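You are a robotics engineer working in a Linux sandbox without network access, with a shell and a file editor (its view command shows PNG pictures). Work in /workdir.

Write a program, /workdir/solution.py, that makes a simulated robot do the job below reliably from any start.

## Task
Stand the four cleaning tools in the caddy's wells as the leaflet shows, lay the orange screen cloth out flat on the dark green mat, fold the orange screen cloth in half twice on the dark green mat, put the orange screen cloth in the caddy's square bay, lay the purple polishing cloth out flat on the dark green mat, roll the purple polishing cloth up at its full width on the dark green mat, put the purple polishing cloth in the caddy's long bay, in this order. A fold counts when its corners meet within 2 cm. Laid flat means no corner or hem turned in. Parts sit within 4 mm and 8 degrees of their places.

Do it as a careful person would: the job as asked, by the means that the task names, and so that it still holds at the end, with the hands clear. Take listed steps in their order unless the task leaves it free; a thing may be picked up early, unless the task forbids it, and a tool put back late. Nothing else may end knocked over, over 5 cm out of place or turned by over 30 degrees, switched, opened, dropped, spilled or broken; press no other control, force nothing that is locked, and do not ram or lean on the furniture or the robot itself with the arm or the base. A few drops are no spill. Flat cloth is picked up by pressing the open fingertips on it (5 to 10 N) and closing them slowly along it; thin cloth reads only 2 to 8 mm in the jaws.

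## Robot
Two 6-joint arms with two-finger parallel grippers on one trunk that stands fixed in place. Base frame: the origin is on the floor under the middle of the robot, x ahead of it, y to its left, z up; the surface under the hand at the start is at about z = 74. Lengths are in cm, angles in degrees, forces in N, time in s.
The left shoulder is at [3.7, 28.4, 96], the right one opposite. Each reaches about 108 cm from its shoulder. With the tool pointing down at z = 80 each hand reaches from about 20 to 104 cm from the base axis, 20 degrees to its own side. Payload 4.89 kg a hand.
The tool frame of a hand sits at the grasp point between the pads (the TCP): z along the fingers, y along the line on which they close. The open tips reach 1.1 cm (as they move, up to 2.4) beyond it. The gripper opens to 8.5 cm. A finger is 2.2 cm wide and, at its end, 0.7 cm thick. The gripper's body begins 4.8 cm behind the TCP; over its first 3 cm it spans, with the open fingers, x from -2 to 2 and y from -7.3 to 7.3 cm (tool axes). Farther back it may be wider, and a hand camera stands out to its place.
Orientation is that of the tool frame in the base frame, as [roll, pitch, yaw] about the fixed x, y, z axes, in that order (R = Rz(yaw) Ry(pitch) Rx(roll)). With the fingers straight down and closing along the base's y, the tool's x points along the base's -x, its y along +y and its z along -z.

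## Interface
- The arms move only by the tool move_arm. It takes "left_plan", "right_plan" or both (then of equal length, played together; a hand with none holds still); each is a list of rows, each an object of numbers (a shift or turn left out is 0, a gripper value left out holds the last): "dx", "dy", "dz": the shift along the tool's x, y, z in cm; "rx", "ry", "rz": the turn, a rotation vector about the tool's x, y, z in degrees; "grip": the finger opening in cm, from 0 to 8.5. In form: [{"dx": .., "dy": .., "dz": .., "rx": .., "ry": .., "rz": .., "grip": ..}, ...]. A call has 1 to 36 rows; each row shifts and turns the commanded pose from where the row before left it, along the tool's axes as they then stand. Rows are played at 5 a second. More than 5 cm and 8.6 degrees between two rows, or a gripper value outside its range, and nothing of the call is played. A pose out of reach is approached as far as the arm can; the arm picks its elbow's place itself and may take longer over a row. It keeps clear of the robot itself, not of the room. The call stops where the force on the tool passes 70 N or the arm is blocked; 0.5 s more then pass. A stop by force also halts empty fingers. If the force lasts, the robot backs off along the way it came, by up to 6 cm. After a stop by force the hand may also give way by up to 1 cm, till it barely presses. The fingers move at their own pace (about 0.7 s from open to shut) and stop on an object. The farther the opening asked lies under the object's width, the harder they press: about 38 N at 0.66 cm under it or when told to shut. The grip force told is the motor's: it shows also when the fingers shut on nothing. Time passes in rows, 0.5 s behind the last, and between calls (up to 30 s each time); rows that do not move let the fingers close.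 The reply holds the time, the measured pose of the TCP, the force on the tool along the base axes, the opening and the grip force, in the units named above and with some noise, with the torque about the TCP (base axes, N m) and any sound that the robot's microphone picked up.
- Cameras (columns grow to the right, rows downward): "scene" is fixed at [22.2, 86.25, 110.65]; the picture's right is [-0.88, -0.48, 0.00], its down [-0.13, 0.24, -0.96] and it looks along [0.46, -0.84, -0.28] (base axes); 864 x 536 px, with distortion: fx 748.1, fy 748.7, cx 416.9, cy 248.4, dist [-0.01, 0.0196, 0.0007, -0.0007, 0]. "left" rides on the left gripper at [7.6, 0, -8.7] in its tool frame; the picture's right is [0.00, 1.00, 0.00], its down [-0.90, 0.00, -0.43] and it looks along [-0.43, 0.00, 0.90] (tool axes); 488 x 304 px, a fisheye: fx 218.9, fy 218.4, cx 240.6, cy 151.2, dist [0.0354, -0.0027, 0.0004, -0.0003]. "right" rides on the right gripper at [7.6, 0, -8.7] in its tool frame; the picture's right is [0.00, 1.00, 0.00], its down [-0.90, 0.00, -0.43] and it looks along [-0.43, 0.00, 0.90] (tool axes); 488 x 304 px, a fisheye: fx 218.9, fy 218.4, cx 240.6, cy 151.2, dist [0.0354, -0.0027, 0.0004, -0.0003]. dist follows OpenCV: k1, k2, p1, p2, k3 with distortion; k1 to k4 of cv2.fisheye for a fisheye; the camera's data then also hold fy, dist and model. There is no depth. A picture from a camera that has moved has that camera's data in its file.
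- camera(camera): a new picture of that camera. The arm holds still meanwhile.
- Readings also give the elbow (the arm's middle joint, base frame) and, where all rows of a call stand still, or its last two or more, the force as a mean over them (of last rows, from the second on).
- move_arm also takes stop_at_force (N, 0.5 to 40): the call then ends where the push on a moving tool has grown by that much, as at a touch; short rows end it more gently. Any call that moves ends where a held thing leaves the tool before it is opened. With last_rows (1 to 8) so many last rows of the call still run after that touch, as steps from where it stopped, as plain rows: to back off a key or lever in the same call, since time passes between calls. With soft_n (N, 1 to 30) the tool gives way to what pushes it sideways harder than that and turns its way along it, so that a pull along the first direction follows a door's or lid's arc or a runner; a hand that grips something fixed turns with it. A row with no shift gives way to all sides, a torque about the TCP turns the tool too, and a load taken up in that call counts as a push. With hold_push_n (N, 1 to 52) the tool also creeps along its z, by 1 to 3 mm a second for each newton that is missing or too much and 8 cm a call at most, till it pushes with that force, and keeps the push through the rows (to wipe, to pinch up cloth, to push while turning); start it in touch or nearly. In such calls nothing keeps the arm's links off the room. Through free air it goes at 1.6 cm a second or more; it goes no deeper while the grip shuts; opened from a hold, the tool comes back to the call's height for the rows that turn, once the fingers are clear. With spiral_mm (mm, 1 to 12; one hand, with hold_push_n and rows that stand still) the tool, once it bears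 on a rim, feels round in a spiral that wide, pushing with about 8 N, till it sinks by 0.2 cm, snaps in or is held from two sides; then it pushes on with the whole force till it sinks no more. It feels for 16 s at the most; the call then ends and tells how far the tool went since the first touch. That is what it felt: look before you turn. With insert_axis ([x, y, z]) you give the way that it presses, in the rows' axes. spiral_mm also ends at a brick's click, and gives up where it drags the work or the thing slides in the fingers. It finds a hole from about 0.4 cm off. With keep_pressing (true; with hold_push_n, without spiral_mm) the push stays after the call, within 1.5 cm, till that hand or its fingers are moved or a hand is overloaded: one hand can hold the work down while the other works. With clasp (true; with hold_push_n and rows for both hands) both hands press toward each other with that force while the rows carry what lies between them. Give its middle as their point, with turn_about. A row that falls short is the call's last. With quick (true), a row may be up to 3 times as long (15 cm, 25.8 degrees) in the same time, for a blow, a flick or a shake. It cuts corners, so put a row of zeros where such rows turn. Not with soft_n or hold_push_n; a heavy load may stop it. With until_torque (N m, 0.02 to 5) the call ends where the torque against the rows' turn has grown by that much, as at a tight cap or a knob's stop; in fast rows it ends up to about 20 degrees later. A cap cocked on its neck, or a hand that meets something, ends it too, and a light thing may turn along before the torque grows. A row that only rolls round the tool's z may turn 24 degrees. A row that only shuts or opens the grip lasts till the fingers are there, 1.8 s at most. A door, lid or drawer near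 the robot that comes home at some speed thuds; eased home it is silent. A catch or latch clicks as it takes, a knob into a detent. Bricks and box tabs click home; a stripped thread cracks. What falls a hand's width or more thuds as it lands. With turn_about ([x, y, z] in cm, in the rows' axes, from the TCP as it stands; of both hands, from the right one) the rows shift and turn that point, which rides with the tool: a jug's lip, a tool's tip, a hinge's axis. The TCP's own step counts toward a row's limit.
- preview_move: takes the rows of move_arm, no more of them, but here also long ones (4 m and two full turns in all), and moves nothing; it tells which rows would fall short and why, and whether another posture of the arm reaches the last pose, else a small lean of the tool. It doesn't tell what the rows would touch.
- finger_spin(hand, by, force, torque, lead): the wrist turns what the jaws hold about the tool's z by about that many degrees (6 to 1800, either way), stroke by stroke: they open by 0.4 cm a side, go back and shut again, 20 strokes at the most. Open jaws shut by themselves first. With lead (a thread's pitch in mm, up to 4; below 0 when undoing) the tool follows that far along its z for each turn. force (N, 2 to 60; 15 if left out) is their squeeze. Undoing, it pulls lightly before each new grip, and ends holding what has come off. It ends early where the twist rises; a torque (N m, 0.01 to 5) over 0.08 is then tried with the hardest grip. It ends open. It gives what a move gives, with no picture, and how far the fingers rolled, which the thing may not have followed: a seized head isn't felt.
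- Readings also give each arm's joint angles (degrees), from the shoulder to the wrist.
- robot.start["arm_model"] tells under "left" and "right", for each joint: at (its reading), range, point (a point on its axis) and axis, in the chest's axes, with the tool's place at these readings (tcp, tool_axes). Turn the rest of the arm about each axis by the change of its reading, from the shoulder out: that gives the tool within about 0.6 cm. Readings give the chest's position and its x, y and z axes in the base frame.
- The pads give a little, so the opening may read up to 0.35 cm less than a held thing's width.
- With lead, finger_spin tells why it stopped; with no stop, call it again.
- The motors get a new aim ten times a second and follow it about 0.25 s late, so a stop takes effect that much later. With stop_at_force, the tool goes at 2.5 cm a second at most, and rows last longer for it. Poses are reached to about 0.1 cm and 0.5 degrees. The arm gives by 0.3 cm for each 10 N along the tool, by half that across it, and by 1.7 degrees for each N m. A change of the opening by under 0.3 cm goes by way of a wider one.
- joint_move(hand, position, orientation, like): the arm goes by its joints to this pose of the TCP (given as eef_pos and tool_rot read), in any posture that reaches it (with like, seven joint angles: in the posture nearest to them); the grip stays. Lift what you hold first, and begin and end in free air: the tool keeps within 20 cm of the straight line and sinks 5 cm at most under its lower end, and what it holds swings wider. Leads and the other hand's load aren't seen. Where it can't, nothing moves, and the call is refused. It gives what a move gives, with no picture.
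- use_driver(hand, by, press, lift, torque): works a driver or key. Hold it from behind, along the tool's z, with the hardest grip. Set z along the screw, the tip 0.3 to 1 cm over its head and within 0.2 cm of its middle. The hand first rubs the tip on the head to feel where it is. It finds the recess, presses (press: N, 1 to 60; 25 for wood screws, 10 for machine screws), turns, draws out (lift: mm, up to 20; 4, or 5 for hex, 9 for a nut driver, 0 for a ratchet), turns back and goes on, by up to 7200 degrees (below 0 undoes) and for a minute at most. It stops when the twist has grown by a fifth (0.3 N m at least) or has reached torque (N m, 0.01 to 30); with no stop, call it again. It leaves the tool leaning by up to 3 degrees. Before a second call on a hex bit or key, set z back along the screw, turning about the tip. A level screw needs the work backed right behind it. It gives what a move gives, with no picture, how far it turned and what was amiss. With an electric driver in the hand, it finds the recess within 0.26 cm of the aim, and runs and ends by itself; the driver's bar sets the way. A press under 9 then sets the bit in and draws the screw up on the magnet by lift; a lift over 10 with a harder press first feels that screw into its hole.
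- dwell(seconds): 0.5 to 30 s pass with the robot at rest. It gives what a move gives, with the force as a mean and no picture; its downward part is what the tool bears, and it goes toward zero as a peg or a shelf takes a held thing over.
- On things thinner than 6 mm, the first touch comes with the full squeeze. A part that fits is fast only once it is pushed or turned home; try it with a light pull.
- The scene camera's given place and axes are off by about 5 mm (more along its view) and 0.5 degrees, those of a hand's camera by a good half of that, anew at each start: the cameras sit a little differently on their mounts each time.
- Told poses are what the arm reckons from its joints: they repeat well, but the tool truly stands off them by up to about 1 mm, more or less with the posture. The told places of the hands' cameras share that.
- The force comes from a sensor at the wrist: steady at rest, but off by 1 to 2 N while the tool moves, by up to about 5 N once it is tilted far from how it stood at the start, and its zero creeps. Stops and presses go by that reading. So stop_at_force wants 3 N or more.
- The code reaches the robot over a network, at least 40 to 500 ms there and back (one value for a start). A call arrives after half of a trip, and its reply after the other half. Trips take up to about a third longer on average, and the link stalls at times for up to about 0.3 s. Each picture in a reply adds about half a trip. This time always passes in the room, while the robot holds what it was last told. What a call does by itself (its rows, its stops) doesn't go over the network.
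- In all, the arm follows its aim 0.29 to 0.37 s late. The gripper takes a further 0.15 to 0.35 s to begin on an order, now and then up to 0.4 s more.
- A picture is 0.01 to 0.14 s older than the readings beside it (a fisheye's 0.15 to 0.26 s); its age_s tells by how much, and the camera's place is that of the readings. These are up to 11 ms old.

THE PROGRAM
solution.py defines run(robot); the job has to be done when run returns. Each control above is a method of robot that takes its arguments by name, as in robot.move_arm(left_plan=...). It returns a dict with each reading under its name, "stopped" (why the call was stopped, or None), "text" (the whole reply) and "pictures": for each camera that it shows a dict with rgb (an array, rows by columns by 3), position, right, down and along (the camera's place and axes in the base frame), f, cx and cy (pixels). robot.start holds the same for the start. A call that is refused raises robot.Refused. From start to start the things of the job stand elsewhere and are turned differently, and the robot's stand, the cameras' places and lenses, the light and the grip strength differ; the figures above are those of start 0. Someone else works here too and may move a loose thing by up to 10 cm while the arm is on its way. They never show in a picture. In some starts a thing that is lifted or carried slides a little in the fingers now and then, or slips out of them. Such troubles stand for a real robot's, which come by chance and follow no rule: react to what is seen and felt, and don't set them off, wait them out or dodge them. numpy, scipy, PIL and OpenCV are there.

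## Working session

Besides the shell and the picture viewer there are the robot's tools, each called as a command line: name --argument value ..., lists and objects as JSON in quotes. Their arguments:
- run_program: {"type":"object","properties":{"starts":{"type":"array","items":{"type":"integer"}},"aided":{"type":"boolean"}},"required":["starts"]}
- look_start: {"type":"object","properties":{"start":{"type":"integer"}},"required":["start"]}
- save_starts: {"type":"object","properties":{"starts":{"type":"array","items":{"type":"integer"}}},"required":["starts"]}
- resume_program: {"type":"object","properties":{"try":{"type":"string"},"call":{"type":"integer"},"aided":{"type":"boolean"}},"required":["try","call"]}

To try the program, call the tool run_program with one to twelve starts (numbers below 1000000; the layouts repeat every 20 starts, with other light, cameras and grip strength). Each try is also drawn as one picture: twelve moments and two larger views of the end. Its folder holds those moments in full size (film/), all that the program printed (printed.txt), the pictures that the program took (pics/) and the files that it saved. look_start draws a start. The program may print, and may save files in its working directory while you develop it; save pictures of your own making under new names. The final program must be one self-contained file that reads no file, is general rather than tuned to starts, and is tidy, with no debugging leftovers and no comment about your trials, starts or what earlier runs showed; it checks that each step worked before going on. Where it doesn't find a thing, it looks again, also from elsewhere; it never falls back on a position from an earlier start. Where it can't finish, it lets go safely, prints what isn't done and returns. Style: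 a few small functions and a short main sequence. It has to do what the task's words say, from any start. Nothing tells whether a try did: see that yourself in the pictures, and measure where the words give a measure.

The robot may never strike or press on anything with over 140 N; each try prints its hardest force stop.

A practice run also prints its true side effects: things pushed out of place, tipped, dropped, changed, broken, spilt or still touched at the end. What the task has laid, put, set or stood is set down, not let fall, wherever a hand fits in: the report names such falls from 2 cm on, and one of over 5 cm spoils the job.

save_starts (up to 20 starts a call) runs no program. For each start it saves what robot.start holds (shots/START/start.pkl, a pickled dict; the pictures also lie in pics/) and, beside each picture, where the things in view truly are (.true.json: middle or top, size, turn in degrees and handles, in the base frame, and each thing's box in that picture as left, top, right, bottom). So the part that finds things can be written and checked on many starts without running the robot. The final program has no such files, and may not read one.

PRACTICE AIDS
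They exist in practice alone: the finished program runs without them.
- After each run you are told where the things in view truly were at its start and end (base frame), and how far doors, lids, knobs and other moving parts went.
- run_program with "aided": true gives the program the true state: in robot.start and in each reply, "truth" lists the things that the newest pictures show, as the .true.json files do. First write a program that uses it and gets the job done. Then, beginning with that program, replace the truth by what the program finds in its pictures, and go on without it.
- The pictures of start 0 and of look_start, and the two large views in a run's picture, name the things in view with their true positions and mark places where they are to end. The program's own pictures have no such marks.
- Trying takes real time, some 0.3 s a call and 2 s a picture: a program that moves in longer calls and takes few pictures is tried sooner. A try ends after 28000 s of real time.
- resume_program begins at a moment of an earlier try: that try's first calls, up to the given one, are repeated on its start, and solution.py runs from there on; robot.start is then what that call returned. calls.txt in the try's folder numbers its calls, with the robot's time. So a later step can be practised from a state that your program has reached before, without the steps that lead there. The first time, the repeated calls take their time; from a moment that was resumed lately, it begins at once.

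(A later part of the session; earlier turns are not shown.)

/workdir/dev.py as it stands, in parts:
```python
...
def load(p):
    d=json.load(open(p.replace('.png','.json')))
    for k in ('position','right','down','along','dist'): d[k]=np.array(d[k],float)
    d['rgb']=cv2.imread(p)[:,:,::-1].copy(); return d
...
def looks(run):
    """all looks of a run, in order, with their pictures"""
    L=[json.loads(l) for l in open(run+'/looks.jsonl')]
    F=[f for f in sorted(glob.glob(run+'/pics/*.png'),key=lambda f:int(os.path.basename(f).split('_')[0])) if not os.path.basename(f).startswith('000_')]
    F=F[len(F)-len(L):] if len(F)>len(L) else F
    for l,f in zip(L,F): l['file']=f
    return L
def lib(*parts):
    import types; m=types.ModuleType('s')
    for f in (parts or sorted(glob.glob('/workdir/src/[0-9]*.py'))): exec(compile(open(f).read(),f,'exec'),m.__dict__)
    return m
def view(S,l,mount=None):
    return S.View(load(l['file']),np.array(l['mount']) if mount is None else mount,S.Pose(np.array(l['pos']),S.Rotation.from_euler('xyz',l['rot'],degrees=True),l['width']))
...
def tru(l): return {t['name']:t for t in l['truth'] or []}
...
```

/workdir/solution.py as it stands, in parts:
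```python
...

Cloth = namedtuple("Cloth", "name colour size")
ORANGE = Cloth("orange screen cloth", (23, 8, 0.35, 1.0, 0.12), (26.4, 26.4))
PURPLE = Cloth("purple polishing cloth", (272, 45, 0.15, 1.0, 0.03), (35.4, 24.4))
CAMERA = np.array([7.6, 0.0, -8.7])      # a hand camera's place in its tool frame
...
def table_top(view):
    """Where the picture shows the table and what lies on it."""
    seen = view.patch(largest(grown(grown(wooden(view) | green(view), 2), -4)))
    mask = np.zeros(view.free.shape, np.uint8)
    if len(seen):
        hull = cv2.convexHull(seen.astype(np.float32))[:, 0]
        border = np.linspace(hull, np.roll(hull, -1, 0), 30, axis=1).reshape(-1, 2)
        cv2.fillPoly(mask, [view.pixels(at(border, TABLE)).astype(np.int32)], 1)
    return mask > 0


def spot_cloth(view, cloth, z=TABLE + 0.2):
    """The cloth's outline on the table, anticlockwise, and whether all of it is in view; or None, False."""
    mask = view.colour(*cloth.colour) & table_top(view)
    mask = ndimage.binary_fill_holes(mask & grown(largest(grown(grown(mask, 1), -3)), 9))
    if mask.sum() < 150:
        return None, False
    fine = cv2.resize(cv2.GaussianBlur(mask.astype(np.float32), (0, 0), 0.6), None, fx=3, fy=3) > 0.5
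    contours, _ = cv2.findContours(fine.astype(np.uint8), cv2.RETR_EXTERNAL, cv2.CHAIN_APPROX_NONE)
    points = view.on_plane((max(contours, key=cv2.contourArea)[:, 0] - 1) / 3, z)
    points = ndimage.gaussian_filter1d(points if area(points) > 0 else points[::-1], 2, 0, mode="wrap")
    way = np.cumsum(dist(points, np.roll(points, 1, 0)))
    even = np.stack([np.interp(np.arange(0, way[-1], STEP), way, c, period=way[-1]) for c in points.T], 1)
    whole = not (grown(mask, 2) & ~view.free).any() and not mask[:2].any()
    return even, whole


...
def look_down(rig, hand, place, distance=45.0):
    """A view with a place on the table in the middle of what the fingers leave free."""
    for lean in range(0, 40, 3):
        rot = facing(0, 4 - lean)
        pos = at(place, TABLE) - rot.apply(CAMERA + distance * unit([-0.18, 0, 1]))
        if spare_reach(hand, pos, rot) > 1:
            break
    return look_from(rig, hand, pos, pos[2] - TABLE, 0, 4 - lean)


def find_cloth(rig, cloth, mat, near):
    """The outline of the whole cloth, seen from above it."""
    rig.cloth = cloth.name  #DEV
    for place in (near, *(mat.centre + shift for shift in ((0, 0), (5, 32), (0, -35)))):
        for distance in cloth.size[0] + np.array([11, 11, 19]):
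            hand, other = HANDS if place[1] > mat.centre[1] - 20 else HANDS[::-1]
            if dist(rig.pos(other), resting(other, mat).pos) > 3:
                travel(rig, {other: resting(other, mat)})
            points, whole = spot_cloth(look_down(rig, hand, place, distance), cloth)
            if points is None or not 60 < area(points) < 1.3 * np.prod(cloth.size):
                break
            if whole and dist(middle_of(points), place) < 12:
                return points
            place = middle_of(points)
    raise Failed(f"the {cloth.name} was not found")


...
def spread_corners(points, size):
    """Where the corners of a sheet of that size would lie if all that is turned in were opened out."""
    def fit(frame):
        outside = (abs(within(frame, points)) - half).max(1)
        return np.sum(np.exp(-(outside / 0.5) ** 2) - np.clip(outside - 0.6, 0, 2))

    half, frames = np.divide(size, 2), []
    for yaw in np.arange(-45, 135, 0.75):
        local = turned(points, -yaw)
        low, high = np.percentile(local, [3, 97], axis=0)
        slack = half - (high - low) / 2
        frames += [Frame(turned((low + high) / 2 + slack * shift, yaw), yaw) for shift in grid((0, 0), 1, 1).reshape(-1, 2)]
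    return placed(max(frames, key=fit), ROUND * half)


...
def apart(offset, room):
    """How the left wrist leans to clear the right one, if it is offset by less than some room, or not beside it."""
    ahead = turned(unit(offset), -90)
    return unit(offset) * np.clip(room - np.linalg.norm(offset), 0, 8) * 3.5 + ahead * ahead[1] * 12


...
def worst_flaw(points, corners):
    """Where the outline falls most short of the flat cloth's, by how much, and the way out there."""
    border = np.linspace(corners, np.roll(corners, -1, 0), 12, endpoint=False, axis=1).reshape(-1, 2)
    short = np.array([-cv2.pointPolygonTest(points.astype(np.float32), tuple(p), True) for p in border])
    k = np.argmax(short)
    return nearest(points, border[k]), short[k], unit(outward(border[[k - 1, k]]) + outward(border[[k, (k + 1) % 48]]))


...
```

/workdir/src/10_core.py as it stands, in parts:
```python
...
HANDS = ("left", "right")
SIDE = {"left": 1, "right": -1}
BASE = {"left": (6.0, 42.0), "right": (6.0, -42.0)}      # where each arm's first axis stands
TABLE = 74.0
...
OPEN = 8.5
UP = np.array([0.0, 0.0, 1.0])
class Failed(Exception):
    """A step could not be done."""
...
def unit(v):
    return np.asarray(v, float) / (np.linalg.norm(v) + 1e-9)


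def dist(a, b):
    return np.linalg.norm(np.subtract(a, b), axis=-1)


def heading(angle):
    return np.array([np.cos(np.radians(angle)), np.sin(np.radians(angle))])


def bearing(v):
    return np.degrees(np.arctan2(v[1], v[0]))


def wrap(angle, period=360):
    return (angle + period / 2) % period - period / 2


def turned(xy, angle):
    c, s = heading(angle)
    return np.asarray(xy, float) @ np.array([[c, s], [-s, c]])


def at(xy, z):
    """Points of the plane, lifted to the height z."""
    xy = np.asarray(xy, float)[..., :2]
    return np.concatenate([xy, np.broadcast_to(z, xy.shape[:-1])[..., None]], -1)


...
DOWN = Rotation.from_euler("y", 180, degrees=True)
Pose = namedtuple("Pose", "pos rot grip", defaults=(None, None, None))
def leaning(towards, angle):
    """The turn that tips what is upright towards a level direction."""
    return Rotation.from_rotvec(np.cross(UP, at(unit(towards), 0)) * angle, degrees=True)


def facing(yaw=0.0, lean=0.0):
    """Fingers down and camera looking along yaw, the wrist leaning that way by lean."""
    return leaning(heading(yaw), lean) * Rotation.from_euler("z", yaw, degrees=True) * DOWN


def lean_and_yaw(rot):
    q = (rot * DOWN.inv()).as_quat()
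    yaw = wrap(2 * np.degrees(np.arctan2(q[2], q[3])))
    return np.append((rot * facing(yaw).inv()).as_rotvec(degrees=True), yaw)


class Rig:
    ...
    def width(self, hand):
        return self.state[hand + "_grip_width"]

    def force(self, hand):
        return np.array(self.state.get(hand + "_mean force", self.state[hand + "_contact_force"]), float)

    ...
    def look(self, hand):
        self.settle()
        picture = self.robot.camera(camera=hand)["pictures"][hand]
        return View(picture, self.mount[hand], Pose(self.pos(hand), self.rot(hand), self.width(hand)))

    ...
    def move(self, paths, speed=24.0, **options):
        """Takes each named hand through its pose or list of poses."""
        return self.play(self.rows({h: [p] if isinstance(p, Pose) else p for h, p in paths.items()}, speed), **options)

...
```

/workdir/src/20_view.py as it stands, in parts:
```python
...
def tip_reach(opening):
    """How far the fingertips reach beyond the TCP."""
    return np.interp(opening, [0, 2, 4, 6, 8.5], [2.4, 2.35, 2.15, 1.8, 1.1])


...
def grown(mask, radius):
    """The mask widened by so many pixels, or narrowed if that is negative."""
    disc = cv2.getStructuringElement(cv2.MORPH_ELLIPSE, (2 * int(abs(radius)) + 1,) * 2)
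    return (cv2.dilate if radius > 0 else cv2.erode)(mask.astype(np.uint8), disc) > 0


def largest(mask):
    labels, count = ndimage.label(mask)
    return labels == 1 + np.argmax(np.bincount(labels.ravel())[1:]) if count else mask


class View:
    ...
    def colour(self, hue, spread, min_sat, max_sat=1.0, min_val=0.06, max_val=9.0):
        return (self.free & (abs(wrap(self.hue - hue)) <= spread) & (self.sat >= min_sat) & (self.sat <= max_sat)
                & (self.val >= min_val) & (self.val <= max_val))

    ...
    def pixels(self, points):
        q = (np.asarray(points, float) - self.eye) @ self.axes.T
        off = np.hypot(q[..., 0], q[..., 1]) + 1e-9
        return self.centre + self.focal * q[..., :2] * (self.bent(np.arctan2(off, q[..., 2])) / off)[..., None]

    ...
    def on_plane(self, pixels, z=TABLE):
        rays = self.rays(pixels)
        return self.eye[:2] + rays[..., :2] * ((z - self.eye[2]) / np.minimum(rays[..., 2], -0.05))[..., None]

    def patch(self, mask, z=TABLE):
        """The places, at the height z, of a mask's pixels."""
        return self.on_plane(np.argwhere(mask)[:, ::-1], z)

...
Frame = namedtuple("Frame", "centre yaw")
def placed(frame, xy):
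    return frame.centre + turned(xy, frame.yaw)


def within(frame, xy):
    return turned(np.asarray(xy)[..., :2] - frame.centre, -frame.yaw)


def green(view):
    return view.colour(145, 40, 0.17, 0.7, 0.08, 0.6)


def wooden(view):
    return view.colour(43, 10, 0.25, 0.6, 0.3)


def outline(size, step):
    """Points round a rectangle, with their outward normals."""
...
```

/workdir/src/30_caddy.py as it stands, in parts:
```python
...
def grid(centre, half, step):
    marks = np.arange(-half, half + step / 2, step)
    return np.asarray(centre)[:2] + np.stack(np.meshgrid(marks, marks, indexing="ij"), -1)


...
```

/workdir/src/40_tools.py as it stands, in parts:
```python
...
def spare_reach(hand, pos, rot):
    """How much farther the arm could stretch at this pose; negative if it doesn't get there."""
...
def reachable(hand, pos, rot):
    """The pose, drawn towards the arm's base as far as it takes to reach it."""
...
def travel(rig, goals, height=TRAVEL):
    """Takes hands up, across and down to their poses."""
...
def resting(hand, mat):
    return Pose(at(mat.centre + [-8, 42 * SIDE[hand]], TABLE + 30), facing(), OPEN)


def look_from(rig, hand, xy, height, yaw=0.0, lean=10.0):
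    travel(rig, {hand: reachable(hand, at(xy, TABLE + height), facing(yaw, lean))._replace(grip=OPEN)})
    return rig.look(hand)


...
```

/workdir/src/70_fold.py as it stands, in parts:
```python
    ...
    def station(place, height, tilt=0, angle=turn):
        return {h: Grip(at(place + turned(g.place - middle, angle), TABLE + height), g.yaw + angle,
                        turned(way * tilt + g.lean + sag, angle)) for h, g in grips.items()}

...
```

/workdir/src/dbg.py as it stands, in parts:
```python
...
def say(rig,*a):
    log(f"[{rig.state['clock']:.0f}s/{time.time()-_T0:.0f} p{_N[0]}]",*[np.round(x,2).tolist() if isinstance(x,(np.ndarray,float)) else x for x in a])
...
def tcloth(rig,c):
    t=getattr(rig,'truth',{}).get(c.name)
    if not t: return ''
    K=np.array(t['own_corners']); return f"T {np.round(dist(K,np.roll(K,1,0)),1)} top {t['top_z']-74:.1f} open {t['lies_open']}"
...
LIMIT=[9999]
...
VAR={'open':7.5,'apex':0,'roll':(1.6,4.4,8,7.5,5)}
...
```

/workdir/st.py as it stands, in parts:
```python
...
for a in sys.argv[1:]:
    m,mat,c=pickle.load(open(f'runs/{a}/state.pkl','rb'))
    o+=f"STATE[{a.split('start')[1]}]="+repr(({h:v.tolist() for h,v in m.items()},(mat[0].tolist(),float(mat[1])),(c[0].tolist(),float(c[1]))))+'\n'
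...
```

```bash
cd /workdir && mkdir -p old && cp -r src old/src028 && cat > src/50_cloth.py <<'E'
# ---------------------------------------------------------------- seeing cloth

Cloth = namedtuple("Cloth", "name colour size")
ORANGE = Cloth("orange screen cloth", (23, 8, 0.35, 1.0, 0.12), (26.4, 26.4))
PURPLE = Cloth("purple polishing cloth", (272, 45, 0.15, 1.0, 0.03), (35.4, 24.4))
CAMERA = np.array([7.6, 0.0, -8.7])      # a hand camera's place in its tool frame
MAT_HALF = 19.5
BRINK = 21.5                 # from the mat's middle to the table's near edge
STEP = 0.25                  # the spacing of an outline's points
ROUND = np.array([(1, -1), (1, 1), (-1, 1), (-1, -1)])        # a rectangle's corners, anticlockwise


def area(points):
    return cv2.contourArea(np.asarray(points, np.float32), True)


def middle_of(points):
    return (points.min(0) + points.max(0)) / 2


def gaps(points, places):
    return dist(np.asarray(places)[..., None, :], points).min(-1)


def nearest(points, places):
    return points[dist(np.asarray(places)[..., None, :], points).argmin(-1)]


def sides_of(corners):
    return np.stack([corners, np.roll(corners, -1, 0)], 1)


def outward(side):
    return turned(unit(side[1] - side[0]), -90)


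def table_top(view, mat):
    """Where the picture shows the table and what lies on it."""
    seen = view.patch(largest(grown(grown(wooden(view) | green(view), 2), -4)))
    mask = np.zeros(view.free.shape, np.uint8)
    if len(seen):
        hull = cv2.convexHull(np.clip(seen, mat.centre - [BRINK + 1, 75], mat.centre + [45, 56]).astype(np.float32))[:, 0]
        border = np.linspace(hull, np.roll(hull, -1, 0), 30, axis=1).reshape(-1, 2)
        cv2.fillPoly(mask, [view.pixels(at(border, TABLE)).astype(np.int32)], 1)
    return mask > 0


def spot_cloth(view, cloth, mat, z=TABLE + 0.2):
    """The cloth's outline on the table, anticlockwise, and whether all of it is in view; or None, False."""
    mask = view.colour(*cloth.colour) & table_top(view, mat)
    mask = ndimage.binary_fill_holes(mask & grown(largest(grown(grown(mask, 1), -3)), 9))
    if mask.sum() < 150:
        return None, False
    fine = cv2.resize(cv2.GaussianBlur(mask.astype(np.float32), (0, 0), 0.6), None, fx=3, fy=3) > 0.5
    contours, _ = cv2.findContours(fine.astype(np.uint8), cv2.RETR_EXTERNAL, cv2.CHAIN_APPROX_NONE)
    points = view.on_plane((max(contours, key=cv2.contourArea)[:, 0] - 1) / 3, z)
    points = ndimage.gaussian_filter1d(points if area(points) > 0 else points[::-1], 2, 0, mode="wrap")
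    way = np.cumsum(dist(points, np.roll(points, 1, 0)))
    even = np.stack([np.interp(np.arange(0, way[-1], STEP), way, c, period=way[-1]) for c in points.T], 1)
    whole = not (grown(mask, 2) & ~view.free).any() and not mask[:2].any()
    return even, whole


def look_down(rig, hand, place, distance=45.0):
    """A view with a place on the table in the middle of what the fingers leave free."""
    for lean in range(0, 40, 3):
        rot = facing(0, 4 - lean)
        pos = at(place, TABLE) - rot.apply(CAMERA + distance * unit([-0.18, 0, 1]))
        if spare_reach(hand, pos, rot) > 1:
            break
    return look_from(rig, hand, pos, pos[2] - TABLE, 0, 4 - lean)


def park(rig, hand, mat):
    """Takes a hand out of the other one's way."""
    if dist(rig.pos(hand), resting(hand, mat).pos) > 3:
        travel(rig, {hand: resting(hand, mat)})


def find_cloth(rig, cloth, mat, near):
    """The outline of the whole cloth, seen from above it."""
    rig.cloth = cloth.name  #DEV
    for place in (near, *(mat.centre + shift for shift in ((0, 0), (5, 32), (0, -35)))):
        for distance in cloth.size[0] + np.array([11, 11, 19]):
            hand, other = HANDS if place[1] > mat.centre[1] - 20 else HANDS[::-1]
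            park(rig, other, mat)
            points, whole = spot_cloth(look_down(rig, hand, place, distance), cloth, mat)
            if points is None or not 60 < area(points) < 1.3 * np.prod(cloth.size):
                break
            if whole and dist(middle_of(points), place) < 12:
                return points
            place = middle_of(points)
    raise Failed(f"the {cloth.name} was not found")


def spread_corners(points, size):
    """Where the corners of a sheet of that size would lie if all that is turned in were opened out."""
    def fit(frame):
        outside = (abs(within(frame, points)) - half).max(1)
        return np.sum(np.exp(-(outside / 0.5) ** 2) - np.clip(outside - 0.6, 0, 2))

    half, frames = np.divide(size, 2), []
    for yaw in np.arange(-45, 135, 0.75):
        local = turned(points, -yaw)
        low, high = np.percentile(local, [3, 97], axis=0)
        slack = half - (high - low) / 2
        frames += [Frame(turned((low + high) / 2 + slack * shift, yaw), yaw) for shift in grid((0, 0), 1, 1).reshape(-1, 2)]
    return placed(max(frames, key=fit), ROUND * half)


def sharp_corner(points, near):
    """Where the outline's two edges beside a corner would meet."""
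    ring = np.roll(points, -np.argmin(dist(points, near)), 0)
    edges = ring[12:32], ring[-32:-12]
    normals = [outward((edge[:4].mean(0), edge[-4:].mean(0))) for edge in edges]
    return near + np.linalg.lstsq(normals, [n @ (edge.mean(0) - near) for n, edge in zip(normals, edges)], rcond=0.5)[0]


def worst_flaw(points, corners):
    """Where the outline falls most short of the flat cloth's, by how much, and the way out there."""
    border = np.linspace(corners, np.roll(corners, -1, 0), 6, endpoint=False, axis=1).reshape(-1, 2)
    short = np.array([-cv2.pointPolygonTest(points.astype(np.float32), tuple(p), True) - 0.4 for p in border])
    short[::6] = np.maximum(short[::6], gaps(points, [sharp_corner(points, c) for c in corners]))
    k = np.argmax(short)
    return nearest(points, border[k]), short[k], unit(outward(border[[k - 1, k]]) + outward(border[[k, k - 23]]))


def bends(points, reach):
    """How sharply the outline turns at each point, over some reach either way."""
    ahead, behind = (np.roll(points, k * int(reach / STEP), 0) for k in (-1, 1))
    return wrap(bearing((ahead - points).T) - bearing((points - behind).T))


def hems(points, size):
    """The outline's straight stretches from corner to corner: how much like a whole hem each is, its ends, their bends."""
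    tight, wide = bends(points, 1.5), bends(points, 5)
    corners = np.flatnonzero((tight + wide == ndimage.maximum_filter1d(tight + wide, 13, mode="wrap")) & (tight + wide > 50))
    for pair in map(list, permutations(corners, 2)):
        ends, span = points[pair], dist(*points[pair])
        inset = (ends[0] - np.roll(points, -pair[0], 0)) @ outward(ends)
        crooked = abs(inset[:(pair[1] - pair[0]) % len(points)]).max()
        if 19 < span < size[0] + 2.5 and crooked < 3.5:
            cornered = np.sum(1.4 * np.exp(-((wide[pair] - 90) / 22) ** 2) + np.minimum(tight[pair], 80) / 60)
            misfit = min(abs(span - np.array(size)))
            yield cornered + min(inset.max(), 22) / 8 - 0.3 * crooked - 0.2 * misfit, ends, wide[pair]


E
cat > src/60_flat.py <<'E'
# ---------------------------------------------------------------- handling cloth

Grip = namedtuple("Grip", "place yaw lean", defaults=[(0.0, 0.0)])
PINCH = 3.8                  # the opening with which flat cloth is pinched up
SLIT = 1.5                   # the opening with which cloth is only touched
NEAREST = 33.0               # how near to the robot the fingertips may come


def tips_at(hand, tip, yaw, lean=(0.0, 0.0)):
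    """The pose with the shut fingertips at a point. The wrist leans as told, and back if reach needs it."""
    wanted, home = leaning(lean, np.linalg.norm(lean)) * facing(yaw), unit(np.subtract(BASE[hand], tip[:2]))
    if abs(home @ heading(yaw)) > 0.65:     # this lean keeps both fingertips level
        home = heading(yaw) * (home @ heading(yaw))
    for back in range(56):
        rot = leaning(home, back) * wanted
        pos = tip - rot.apply([0, 0, tip_reach(0)])
        if spare_reach(hand, pos, rot) > 0.3:
            break
    return Pose(pos, rot)


def fingertip(rig, hand):
    return rig.pos(hand) + rig.rot(hand).apply([0, 0, tip_reach(0)])


def out_of_reach(hand, place):
    """By how much an upright hand falls short of a place on the table."""
    return max(-spare_reach(hand, at(place, TABLE + 2), DOWN), 0)


def for_both(places):
    """Two places, in the order in which the left and the right hand get at them best."""
    return max((places, places[::-1]), key=lambda p: unit(p[0] - p[1])[1] - min(sum(map(out_of_reach, HANDS, p)) / 10, 0.6))


def pair_of_grips(left, right):
    """Both hands' grips, closing across the line between two places. Close together, wrists and cameras stand apart."""
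    line, span = unit(left - right), dist(left, right)
    lean = line * np.clip(14.2 + 13 * abs(line[0]) - span, 0, 12)
    yaws = [wrap(bearing(line) + 65, 180) - 65] * 2 if span > 15.5 else [bearing(-line), bearing(line)]
    return {h: Grip(place, np.clip(yaw, -160, 160), SIDE[h] * lean) for h, place, yaw in zip(HANDS, (left, right), yaws)}


def edge_grips(points, ends, along, inset):
    """Both hands' grips so far along from the ends of an edge, which is given anticlockwise, and so far inside it."""
    places = nearest(points, ends + np.outer(np.multiply(along, (1, -1)), unit(ends[1] - ends[0])))
    return pair_of_grips(*for_both(places - outward(ends) * inset))


def shifted(grips, shift):
    return {h: grip._replace(place=grip.place + shift) for h, grip in grips.items()}


def raised(grips, height):
    return {h: grip._replace(place=at(grip.place, TABLE + height)) for h, grip in grips.items()}


def holds(rig, hands, least=0.07):
    return all(least < rig.width(hand) < 3 and rig.asked[hand] == 0 for hand in hands)


def carry(rig, stations, speed=20.0):
    """Takes the fingertips through stations, each a grip for every hand. Tells whether the cloth is still held."""
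    paths = {h: [tips_at(h, *station[h]) for station in stations] for h in stations[0]}
    return not rig.move(paths, speed) and holds(rig, paths)


def touch(rig, grips, opening):
    """Sets the fingertips on the cloth. Tells whether they got there."""
    def poses(height):
        return {h: tips_at(h, *grip)._replace(grip=opening) for h, grip in raised(grips, height).items()}

    over = poses(min(15, max(fingertip(rig, h)[2] for h in grips) - TABLE))
    if rig.move({h: [over[h], poses(1.8)[h]] for h in grips}):
        return False
    rig.move(poses(tip_reach(opening) - 2.8), speed=2.5, stop_at_force=3)
    return True


def slide_fingers(rig, hands, way, opening, force):
    """Opens or shuts the fingers along the cloth. Only the finger on the side of way moves, or both if that is zero."""
    start = max(map(rig.width, hands))
    grips = np.pad(np.linspace(min(start, OPEN), opening, int(2.8 * abs(opening - start)) + 2), 3, "edge")
    steps = np.roll(np.diff(grips, prepend=grips[0]), 1) / 2
    sinks = np.maximum(-np.diff(tip_reach(grips), prepend=tip_reach(grips[0])), 0.002)
    sides = {h: rig.rot(h).inv().apply(at(way, 0))[1] for h in hands}
    return rig.play({h: [{"dy": float(step * side), "dz": float(sink), "grip": float(grip)}
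                         for step, sink, grip in zip(steps, sinks, grips)] for h, side in sides.items()}, hold_push_n=force)


def pinch(rig, grips, opening=PINCH, way=(0, 0)):
    """Presses the open fingertips on the cloth and shuts them along it. Tells whether each hand has cloth."""
    if not touch(rig, grips, opening):
        return False
    if slide_fingers(rig, grips, way, 0, 7):
        slide_fingers(rig, grips, way, 0, 7)
    say(rig, 'pinched', [rig.width(h) for h in grips], [round(float(fingertip(rig,h)[2]-74),2) for h in grips])  #DEV
    return holds(rig, grips, 0.12)


def rub(rig, shifts, force=3):
    """Moves the cloth under the fingertips."""
    rig.move({h: Pose(rig.pos(h) + at(shift, 0)) for h, shift in shifts.items()}, speed=5, hold_push_n=force)


def lift_off(rig, hands, height=12):
    rig.move({h: [reachable(h, rig.pos(h) + UP * rise, rig.rot(h)) for rise in (2, height)] for h in hands}, speed=15)


def put_down(rig, hands, mat):
    """Lowers whatever the hands still hold to the table, lets go of it and lifts them clear."""
    busy = [h for h in hands if rig.asked[h] == 0]
    aloft = {h: fingertip(rig, h) for h in busy if holds(rig, [h]) and fingertip(rig, h)[2] > TABLE + 4}
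    if aloft:
        grips = {h: Grip(tip[:2], lean_and_yaw(rig.rot(h))[3]) for h, tip in aloft.items()}
        for idle in set(HANDS) - set(aloft):
            park(rig, idle, mat)
        grips = shifted(grips, mat.centre - np.mean([grip.place for grip in grips.values()], 0))
        carry(rig, [raised(grips, max(tip[2] for tip in aloft.values()) - TABLE), raised(grips, 4)])
    if busy:
        rig.grip(busy, 5, rows=1)
        lift_off(rig, busy)


# ---------------------------------------------------------------- laying cloth out flat

def work_place(cloth, mat):
    """The middle of the place on the mat where both hands reach the flat cloth best."""
    play = np.minimum(MAT_HALF - 1 - np.divide(cloth.size, 2), 4.5)
    return mat.centre + np.clip([58, 0] - mat.centre, -play, play)


def take_tip(rig, hand, points, tip, mat):
    """Pinches a bit of cloth that sticks out. Gives the grip and the way into the cloth there, or None."""
    inward = unit(points[dist(points, tip) < 5].mean(0) - tip + 0.5 * unit(points.mean(0) - tip))
    for depth, opening in ((3.0, 4.2), (4.0, 5.4), (3.5, 7)):
        place = np.maximum(tip + inward * depth, mat.centre - [BRINK - 3, 99])
        grip = Grip(place, wrap(bearing(inward) + 20 * SIDE[hand], 180) - 20 * SIDE[hand])
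        if pinch(rig, {hand: grip}, opening):
            return grip, inward
        put_down(rig, [hand], mat)
    return None, None


def trail(rig, points, tip, cloth, mat):
    """Hangs the cloth by a tip from the left hand and trails it across the mat. Gives its outline, or None."""
    grip, inward = take_tip(rig, "left", points, tip, mat)
    if not grip:
        return None
    hang, yaw = np.hypot(*cloth.size), np.clip(grip.yaw + wrap(-90 - bearing(inward)), -135, 135)
    way = [(-3, 0, hang + 2), (-3, -17, hang), (-3, -6, hang - 6), (-3, hang - 13, 1.5)]
    if carry(rig, [{"left": Grip(at(grip.place + inward * 4, TABLE + 14), grip.yaw)}]
             + [{"left": Grip(at(mat.centre, TABLE) + p, yaw, (0, 12))} for p in way]):
        return spot_cloth(look_from(rig, "right", mat.centre - [2, 0], 26, 0, 4), cloth, mat)[0]


def open_out(rig, points, cloth, mat):
    """What hangs lowest is a corner: finds two opposite ones and lays the cloth down by them."""
    tip = max(points[::3], key=lambda p: dist(p, points.mean(0)) - out_of_reach("left", p))
    if dist(tip, points.mean(0)) > 1.15 * area(points) ** 0.5 * 0.75 > 11:       # a long bundle opens from its side
        tip = nearest(points, points.mean(0) + CHANCE.normal(0, 2, 2))
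    for tries_left in (2, 1, 0):
        points = trail(rig, points, tip, cloth, mat)
        if points is None:
            return
        held = fingertip(rig, "left")[:2]
        tip = points[np.argmax(dist(points, held))]
        say(rig, 'tail', float(dist(tip, held)), tcloth(rig, cloth))  #DEV
        if dist(tip, held) > np.hypot(*cloth.size) - (7.5 if tries_left else 12):
            break
        put_down(rig, ["left"], mat)
        park(rig, "right", mat)
    else:
        return
    if cloth.size[0] - cloth.size[1] < 5:           # a square is held off its diagonal, or two corners would coincide
        tip = max(points[dist(points, tip) < 7], key=lambda p: abs(wrap(bearing(p - held) - bearing(tip - held))))
    if take_tip(rig, "right", points, tip, mat)[0]:
        lay_down(rig, 1, 22, cloth, mat)


def lay_down(rig, forward, length, cloth, mat):
    """Lifts the cloth in both hands, draws it taut and trails it onto the mat, away from the robot or towards it."""
    def abreast(place, height, turn=1.0):
        offset = heading(skew * (1 - turn) + 90) * span / 2
        return {h: g._replace(place=at(np.maximum(g.place, [NEAREST, -99]), TABLE + height), yaw=np.clip(yaws[h] - skew * turn, -160, 160))
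                for h, g in pair_of_grips(place + offset, place - offset).items()}

    left, right = (fingertip(rig, h)[:2] for h in HANDS)
    yaws, spot = {h: lean_and_yaw(rig.rot(h))[3] for h in HANDS}, work_place(cloth, mat)
    middle, span, skew = (left + right) / 2, dist(left, right), wrap(bearing(left - right) - 90)
    aloft, hang, end = spot - [6 * forward, 0], length - 3.5, length / 2 - 4.4
    if not carry(rig, [abreast(middle + (aloft - middle) * s, 6 + (length - 4) * s ** 0.5, s) for s in np.linspace(0, 1, 5)]):
        return False
    rig.move({h: Pose(rig.pos(h) + [0, SIDE[h] * 6, 0]) for h in HANDS}, speed=0.9, stop_at_force=2)
    say(rig, 'taut', span, dist(*(fingertip(rig, h) for h in HANDS)), [(rig.force(h)[1].item(), rig.width(h)) for h in HANDS]); rig.look('scene')  #DEV
    span = dist(*(fingertip(rig, h) for h in HANDS)) - 0.7
    way = [(end - hang - 8, hang + 3), (end - hang + 1, hang - 4), (end - 6, 3.5), (end - 1.5, 0.8), (end, 0.4)]
    return carry(rig, [abreast(spot + [max(x, -25) * forward, 0], height) for x, height in way], speed=14)


def hem_to_hold(points, cloth, trailed, mat):
    """The ends of the likeliest hem and the grips on it, or None. Short hems and the one trailed last come first."""
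    options = []
    for likeness, ends, bend in hems(points, cloth.size):
        grips = edge_grips(points, ends, np.interp(bend, [105, 125], [1.8, 4.5]), 0.8 + PINCH / 2)
        trouble = sum(out_of_reach(h, g.place) + max(mat.centre[0] - BRINK + 3 - g.place[0], 0) * 9 for h, g in grips.items())
        merit = likeness + 0.4 * outward(ends) @ trailed + (dist(*ends) < 29) - trouble / 5 + CHANCE.uniform(0, 0.6)
        if merit > 3.5 and dist(*(g.place for g in grips.values())) > 15.6:
            options.append((merit, ends, grips))
    return max(options, key=lambda option: option[0])[1:] if options else None


def lay_by_hem(rig, ends, grips, cloth, mat):
    """Takes the cloth by the ends of a hem and lays it down anew. Gives the way its loose end was trailed."""
    forward = np.sign((ends[1] - ends[0]) @ (grips["left"].place - grips["right"].place))
    if pinch(rig, grips) and lay_down(rig, forward, cloth.size[int(dist(*ends) > 29)], cloth, mat):
        slide_fingers(rig, HANDS, (forward, 0), PINCH + 1.5, 4)
        lift_off(rig, HANDS)
    return np.array([-forward, 0])


def drag(rig, points, side, reach, cloth, mat):
    """Draws the cloth by a side, under two fingertips, till that side lies square so far from the work place's middle."""
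    grips, turn = edge_grips(points, nearest(points, side), 2.5, 2.2), wrap(-bearing(outward(side)), 90)
    goal = work_place(cloth, mat) + turned(outward(side), turn) * reach
    if touch(rig, grips, SLIT):
        rub(rig, {h: goal + turned(g.place - side.mean(0), turn) * 1.05 - g.place for h, g in grips.items()})
    lift_off(rig, HANDS)


def drag_clear(rig, points, corners, out, cloth, mat):
    """Draws the cloth away from a flaw, as far as the mat and reach allow, which pulls out wrinkles and tucks."""
    def reach(side):
        edge = np.clip(spot + outward(side).round() * 20, mat.centre - MAT_HALF + 1, np.minimum(mat.centre + MAT_HALF - 1, [91, 99]))
        return dist(edge, spot)

    spot = work_place(cloth, mat)
    side = max(sides_of(corners), key=lambda s: (reach(s) - (s.mean(0) - spot) @ outward(s)) * (0.35 - outward(s) @ out))
    drag(rig, points, side, reach(side), cloth, mat)


def iron(rig, grips, out):
    """Holds the cloth down with one finger and strokes outwards with the other, over the places of the grips."""
    if touch(rig, shifted(grips, -out * 6), SLIT):
        slide_fingers(rig, grips, out, 8, 4)
    lift_off(rig, grips)


def unfurl(rig, place, short, out, mat):
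    """Rolls out what is turned under at a place by rubbing it inwards and back, then strokes out what is turned up."""
    hand, other = HANDS if out_of_reach("left", place) <= out_of_reach("right", place) else HANDS[::-1]
    grips = {hand: Grip(place, wrap(bearing(out) + 90 + 20 * SIDE[hand], 180) - 20 * SIDE[hand])}
    inwards = min(2 * short + 2.5, 9)
    park(rig, other, mat)
    if touch(rig, shifted(grips, -out * 1.9), SLIT):
        rub(rig, {hand: -out * inwards}, VAR['rub'])
        slide_fingers(rig, grips, out, SLIT + min(short, 4) + 0.3, VAR['rub'])
        rub(rig, {hand: out * (inwards + 0.5)})
    lift_off(rig, grips, 4)
    iron(rig, shifted(grips, out * min(short, 1.5) * 0.5), out)


def lay_flat(rig, cloth, mat, near, rounds=40):
    """Lays the cloth out flat and square on the mat, lengthwise away from the robot. Gives its outline."""
    spot, trailed, repairs, lays = work_place(cloth, mat), np.zeros(2), 0, 0
    for _ in range(rounds):
        points = find_cloth(rig, cloth, mat, near)
        near, corners = spot, spread_corners(points, cloth.size)
        share, (place, short, out) = area(points) / np.prod(cloth.size), worst_flaw(points, corners)
        nearly_flat = share > 0.86 and short < 6 and np.ptp(points[:, 0]) > cloth.size[0] - 5
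        say(rig, cloth.name[:6], [round(float(short), 1)], float(share), 0, tcloth(rig, cloth))  #DEV
        if rig.state['clock'] > LIMIT[0]: return points  #DEV
        if nearly_flat and short < 0.85 and share > 0.96:
            if abs(within(mat, points)).max() < MAT_HALF + 0.2 and abs(wrap(bearing(corners[1] - corners[0]), 90)) < 8:
                return points
            side = min(sides_of(corners), key=lambda s: (s.mean(0) - mat.centre) @ outward(s) - dist(*s) / 2 * -1)
            say(rig, 'ACT', 'centre')  #DEV
            drag(rig, points, side, dist(side.mean(0), corners.mean(0)), cloth, mat)
        elif nearly_flat and repairs < 6:
            say(rig, 'ACT', 'drag' if repairs % 3 == 0 and share < 0.985 else 'unfurl')  #DEV
            if repairs % 3 == 0 and share < 0.985:
                drag_clear(rig, points, corners, out, cloth, mat)
            else:
                unfurl(rig, place, short, out, mat)
            repairs, lays = repairs + 1, 0
        elif share > 0.42 and lays < (3 if share < 0.75 else 5) and (hem := hem_to_hold(points, cloth, trailed, mat)):
            say(rig, 'ACT', 'lay')  #DEV
            trailed, repairs, lays = lay_by_hem(rig, *hem, cloth, mat), 0, lays + 1
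        else:
            say(rig, 'ACT', 'open')  #DEV
            open_out(rig, points, cloth, mat)
            trailed, repairs, lays = np.array([-1, 0]), 0, 0
        put_down(rig, HANDS, mat)
    raise Failed(f"the {cloth.name} would not lie flat")


E
grep -h -B1 -A1 centre runs/028_start10/log.txt | cut -c1-150; python3 - <<'E'
from dev import *
S=lib()
for l in looks('runs/028_start10')[80:87]:
    t=tru(l).get(S.PURPLE.name); print(l['n'],np.array(t['own_corners'])[:,:2].ravel()-[69.9,-3.1]*4)
D=pickle.load(open('v/ds.pkl','rb'))
for d in D:
    if d['run']>'runs/028' and d['open']<.45 and not d['held']: print((d['run'][14:],d['n'],d['c'],round(float(S.dist(d['P'],d['P'].mean(0)).max()/S.area(d['P'])**.5),2)),end=' ')
E
python3 - <<'E'
from dev import *
S=lib()
ims=[]
for st in (0,3,7,11):
    r=f'runs/028_start{st}'; m,mat,cad=pickle.load(open(r+'/state.pkl','rb')); l=looks(r)[35]; v=view(S,l)
    p=v.patch(S.largest(S.grown(S.wooden(v),-2)))-mat[0]; print(st,np.percentile(p,[.2,99.8],axis=0).ravel(),[np.array(t['corners'])[:,:2].max(0)-mat[0] for t in l['truth'] if 'cloth' in t['name']])
E
```

```text
[1082s/2763 p81] purple [0.6] 1.0 4.11 T [34.5 24.4 35.5 23.6] top 1.4 open 1.0
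[1082s/2763 p81] ACT centre
   TXT 1089.6 left hand out of reach, approached as far as the arm can: row 6 (row 6: joint 3 at its end (1 is at the shoulder); short by 0.5 cm and 0
[1100s/2787 p82] purple [0.6] 1.0 4.12 T [34.6 24.3 35.4 23.8] top 1.4 open 0.98
[1100s/2787 p82] ACT centre
[1121s/2810 p84] purple [0.3] 1.01 4.13 T [35.  24.3 35.3 24.1] top 1.2 open 1.0
[1121s/2810 p84] ACT centre
   TXT 1128.8 left hand out of reach, approached as far as the arm can: row 3 (row 3: joint 3 at its end (1 is at the shoulder); short by 0.3 cm and 0
[1142s/2837 p86] purple [0.2] 1.01 4.14 T [35.  24.3 35.4 24.1] top 1.1 open 1.0
[1142s/2837 p86] ACT centre
[1158s/2861 p87] purple [0.2] 1.01 4.13 T [35.2 24.2 35.6 24.2] top 1.1 open 0.99
80 [-19.3  -6.2 -18.   18.2  17.4  15.4  15.1  -8.1]
81 [-18.1 -11.8 -19.5  12.5  15.8  14.3  16.4  -9.5]
82 [-18.3 -11.8 -19.5  12.5  15.8  14.1  16.6 -10. ]
83 [-18.3 -11.8 -19.5  12.5  15.8  14.1  16.6 -10. ]
84 [-18.3 -11.8 -19.5  12.5  15.9  13.9  16.7 -10.2]
85 [-18.3 -11.8 -19.5  12.5  15.9  13.9  16.7 -10.2]
86 [-18.  -11.9 -18.4  12.3  17.2  12.6  17.2 -11.6]
('0', 35, 'o', 0.8) ('0', 37, 'o', 0.88) ('0', 57, 'o', 0.68) ('0', 62, 'p', 0.73) ('0', 105, 'p', 1.09) ('1', 35, 'o', 0.89) ('1', 39, 'o', 0.96) ('1', 40, 'o', 0.94) ('1', 60, 'o', 0.69) ('1', 65, 'p', 0.69) ('1', 97, 'p', 0.93) ('10', 35, 'o', 0.83) ('10', 50, 'o', 0.69) ('10', 55, 'p', 0.78) ('10', 108, 'p', 1.08) ('11', 35, 'o', 0.83) ('11', 39, 'o', 0.79) ('11', 40, 'o', 0.77) ('11', 72, 'p', 0.75) ('11', 76, 'p', 0.87) ('11', 77, 'p', 0.87) ('11', 83, 'p', 1.0) ('11', 111, 'p', 0.85) ('11', 112, 'p', 0.85) ('2', 35, 'o', 0.73) ('2', 49, 'o', 0.65) ('2', 54, 'p', 0.75) ('2', 58, 'p', 1.09) ('2', 59, 'p', 1.14) ('2', 65, 'p', 1.03) ('2', 71, 'p', 1.09) ('2', 77, 'p', 1.28) ('3',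 35, 'o', 0.86) ('3', 57, 'o', 0.69) ('3', 62, 'p', 0.73) ('3', 69, 'p', 0.9) ('4', 35, 'o', 0.82) ('4', 57, 'o', 0.7) ('4', 62, 'p', 0.78) ('5', 35, 'o', 0.89) ('5', 61, 'o', 0.67) ('5', 66, 'p', 0.71) ('5', 92, 'p', 0.96) ('5', 93, 'p', 0.95) ('6', 35, 'o', 0.82) ('6', 64, 'o', 0.68) ('6', 69, 'p', 0.73) ('7', 35, 'o', 0.78) ('7', 41, 'o', 0.88) ('7', 44, 'o', 0.88) ('7', 47, 'o', 0.88) ('7', 50, 'o', 0.88) ('7', 51, 'p', 0.78) ('7', 58, 'p', 0.91) ('7', 60, 'p', 0.86) ('7', 66, 'p', 0.89) ('7', 72, 'p', 0.86) ('9', 35, 'o', 0.81) ('9', 39, 'o', 1.11) ('9', 40, 'o', 1.08) ('9', 46, 'o', 1.14) ('9', 58, 'p', 0.75) ('9', 112, 'p', 0.85) ('9', 113, 'p', 0.85) 0 [-26.5  -16.21  33.88  52.54] [array([-2.86, 46.13]), array([32.24, 41.33])]
3 [-26.54 -16.82  27.41  52.55] [array([ 0.37, 45.38]), array([32.37, 39.38])]
7 [-26.91 -15.64  33.93  52.56] [array([ 1.84, 38.99]), array([28.94, 47.49])]
11 [-25.87 -52.35  31.37  52.58] [array([-4.26, 48.1 ]), array([24.54, 37.3 ])]
```

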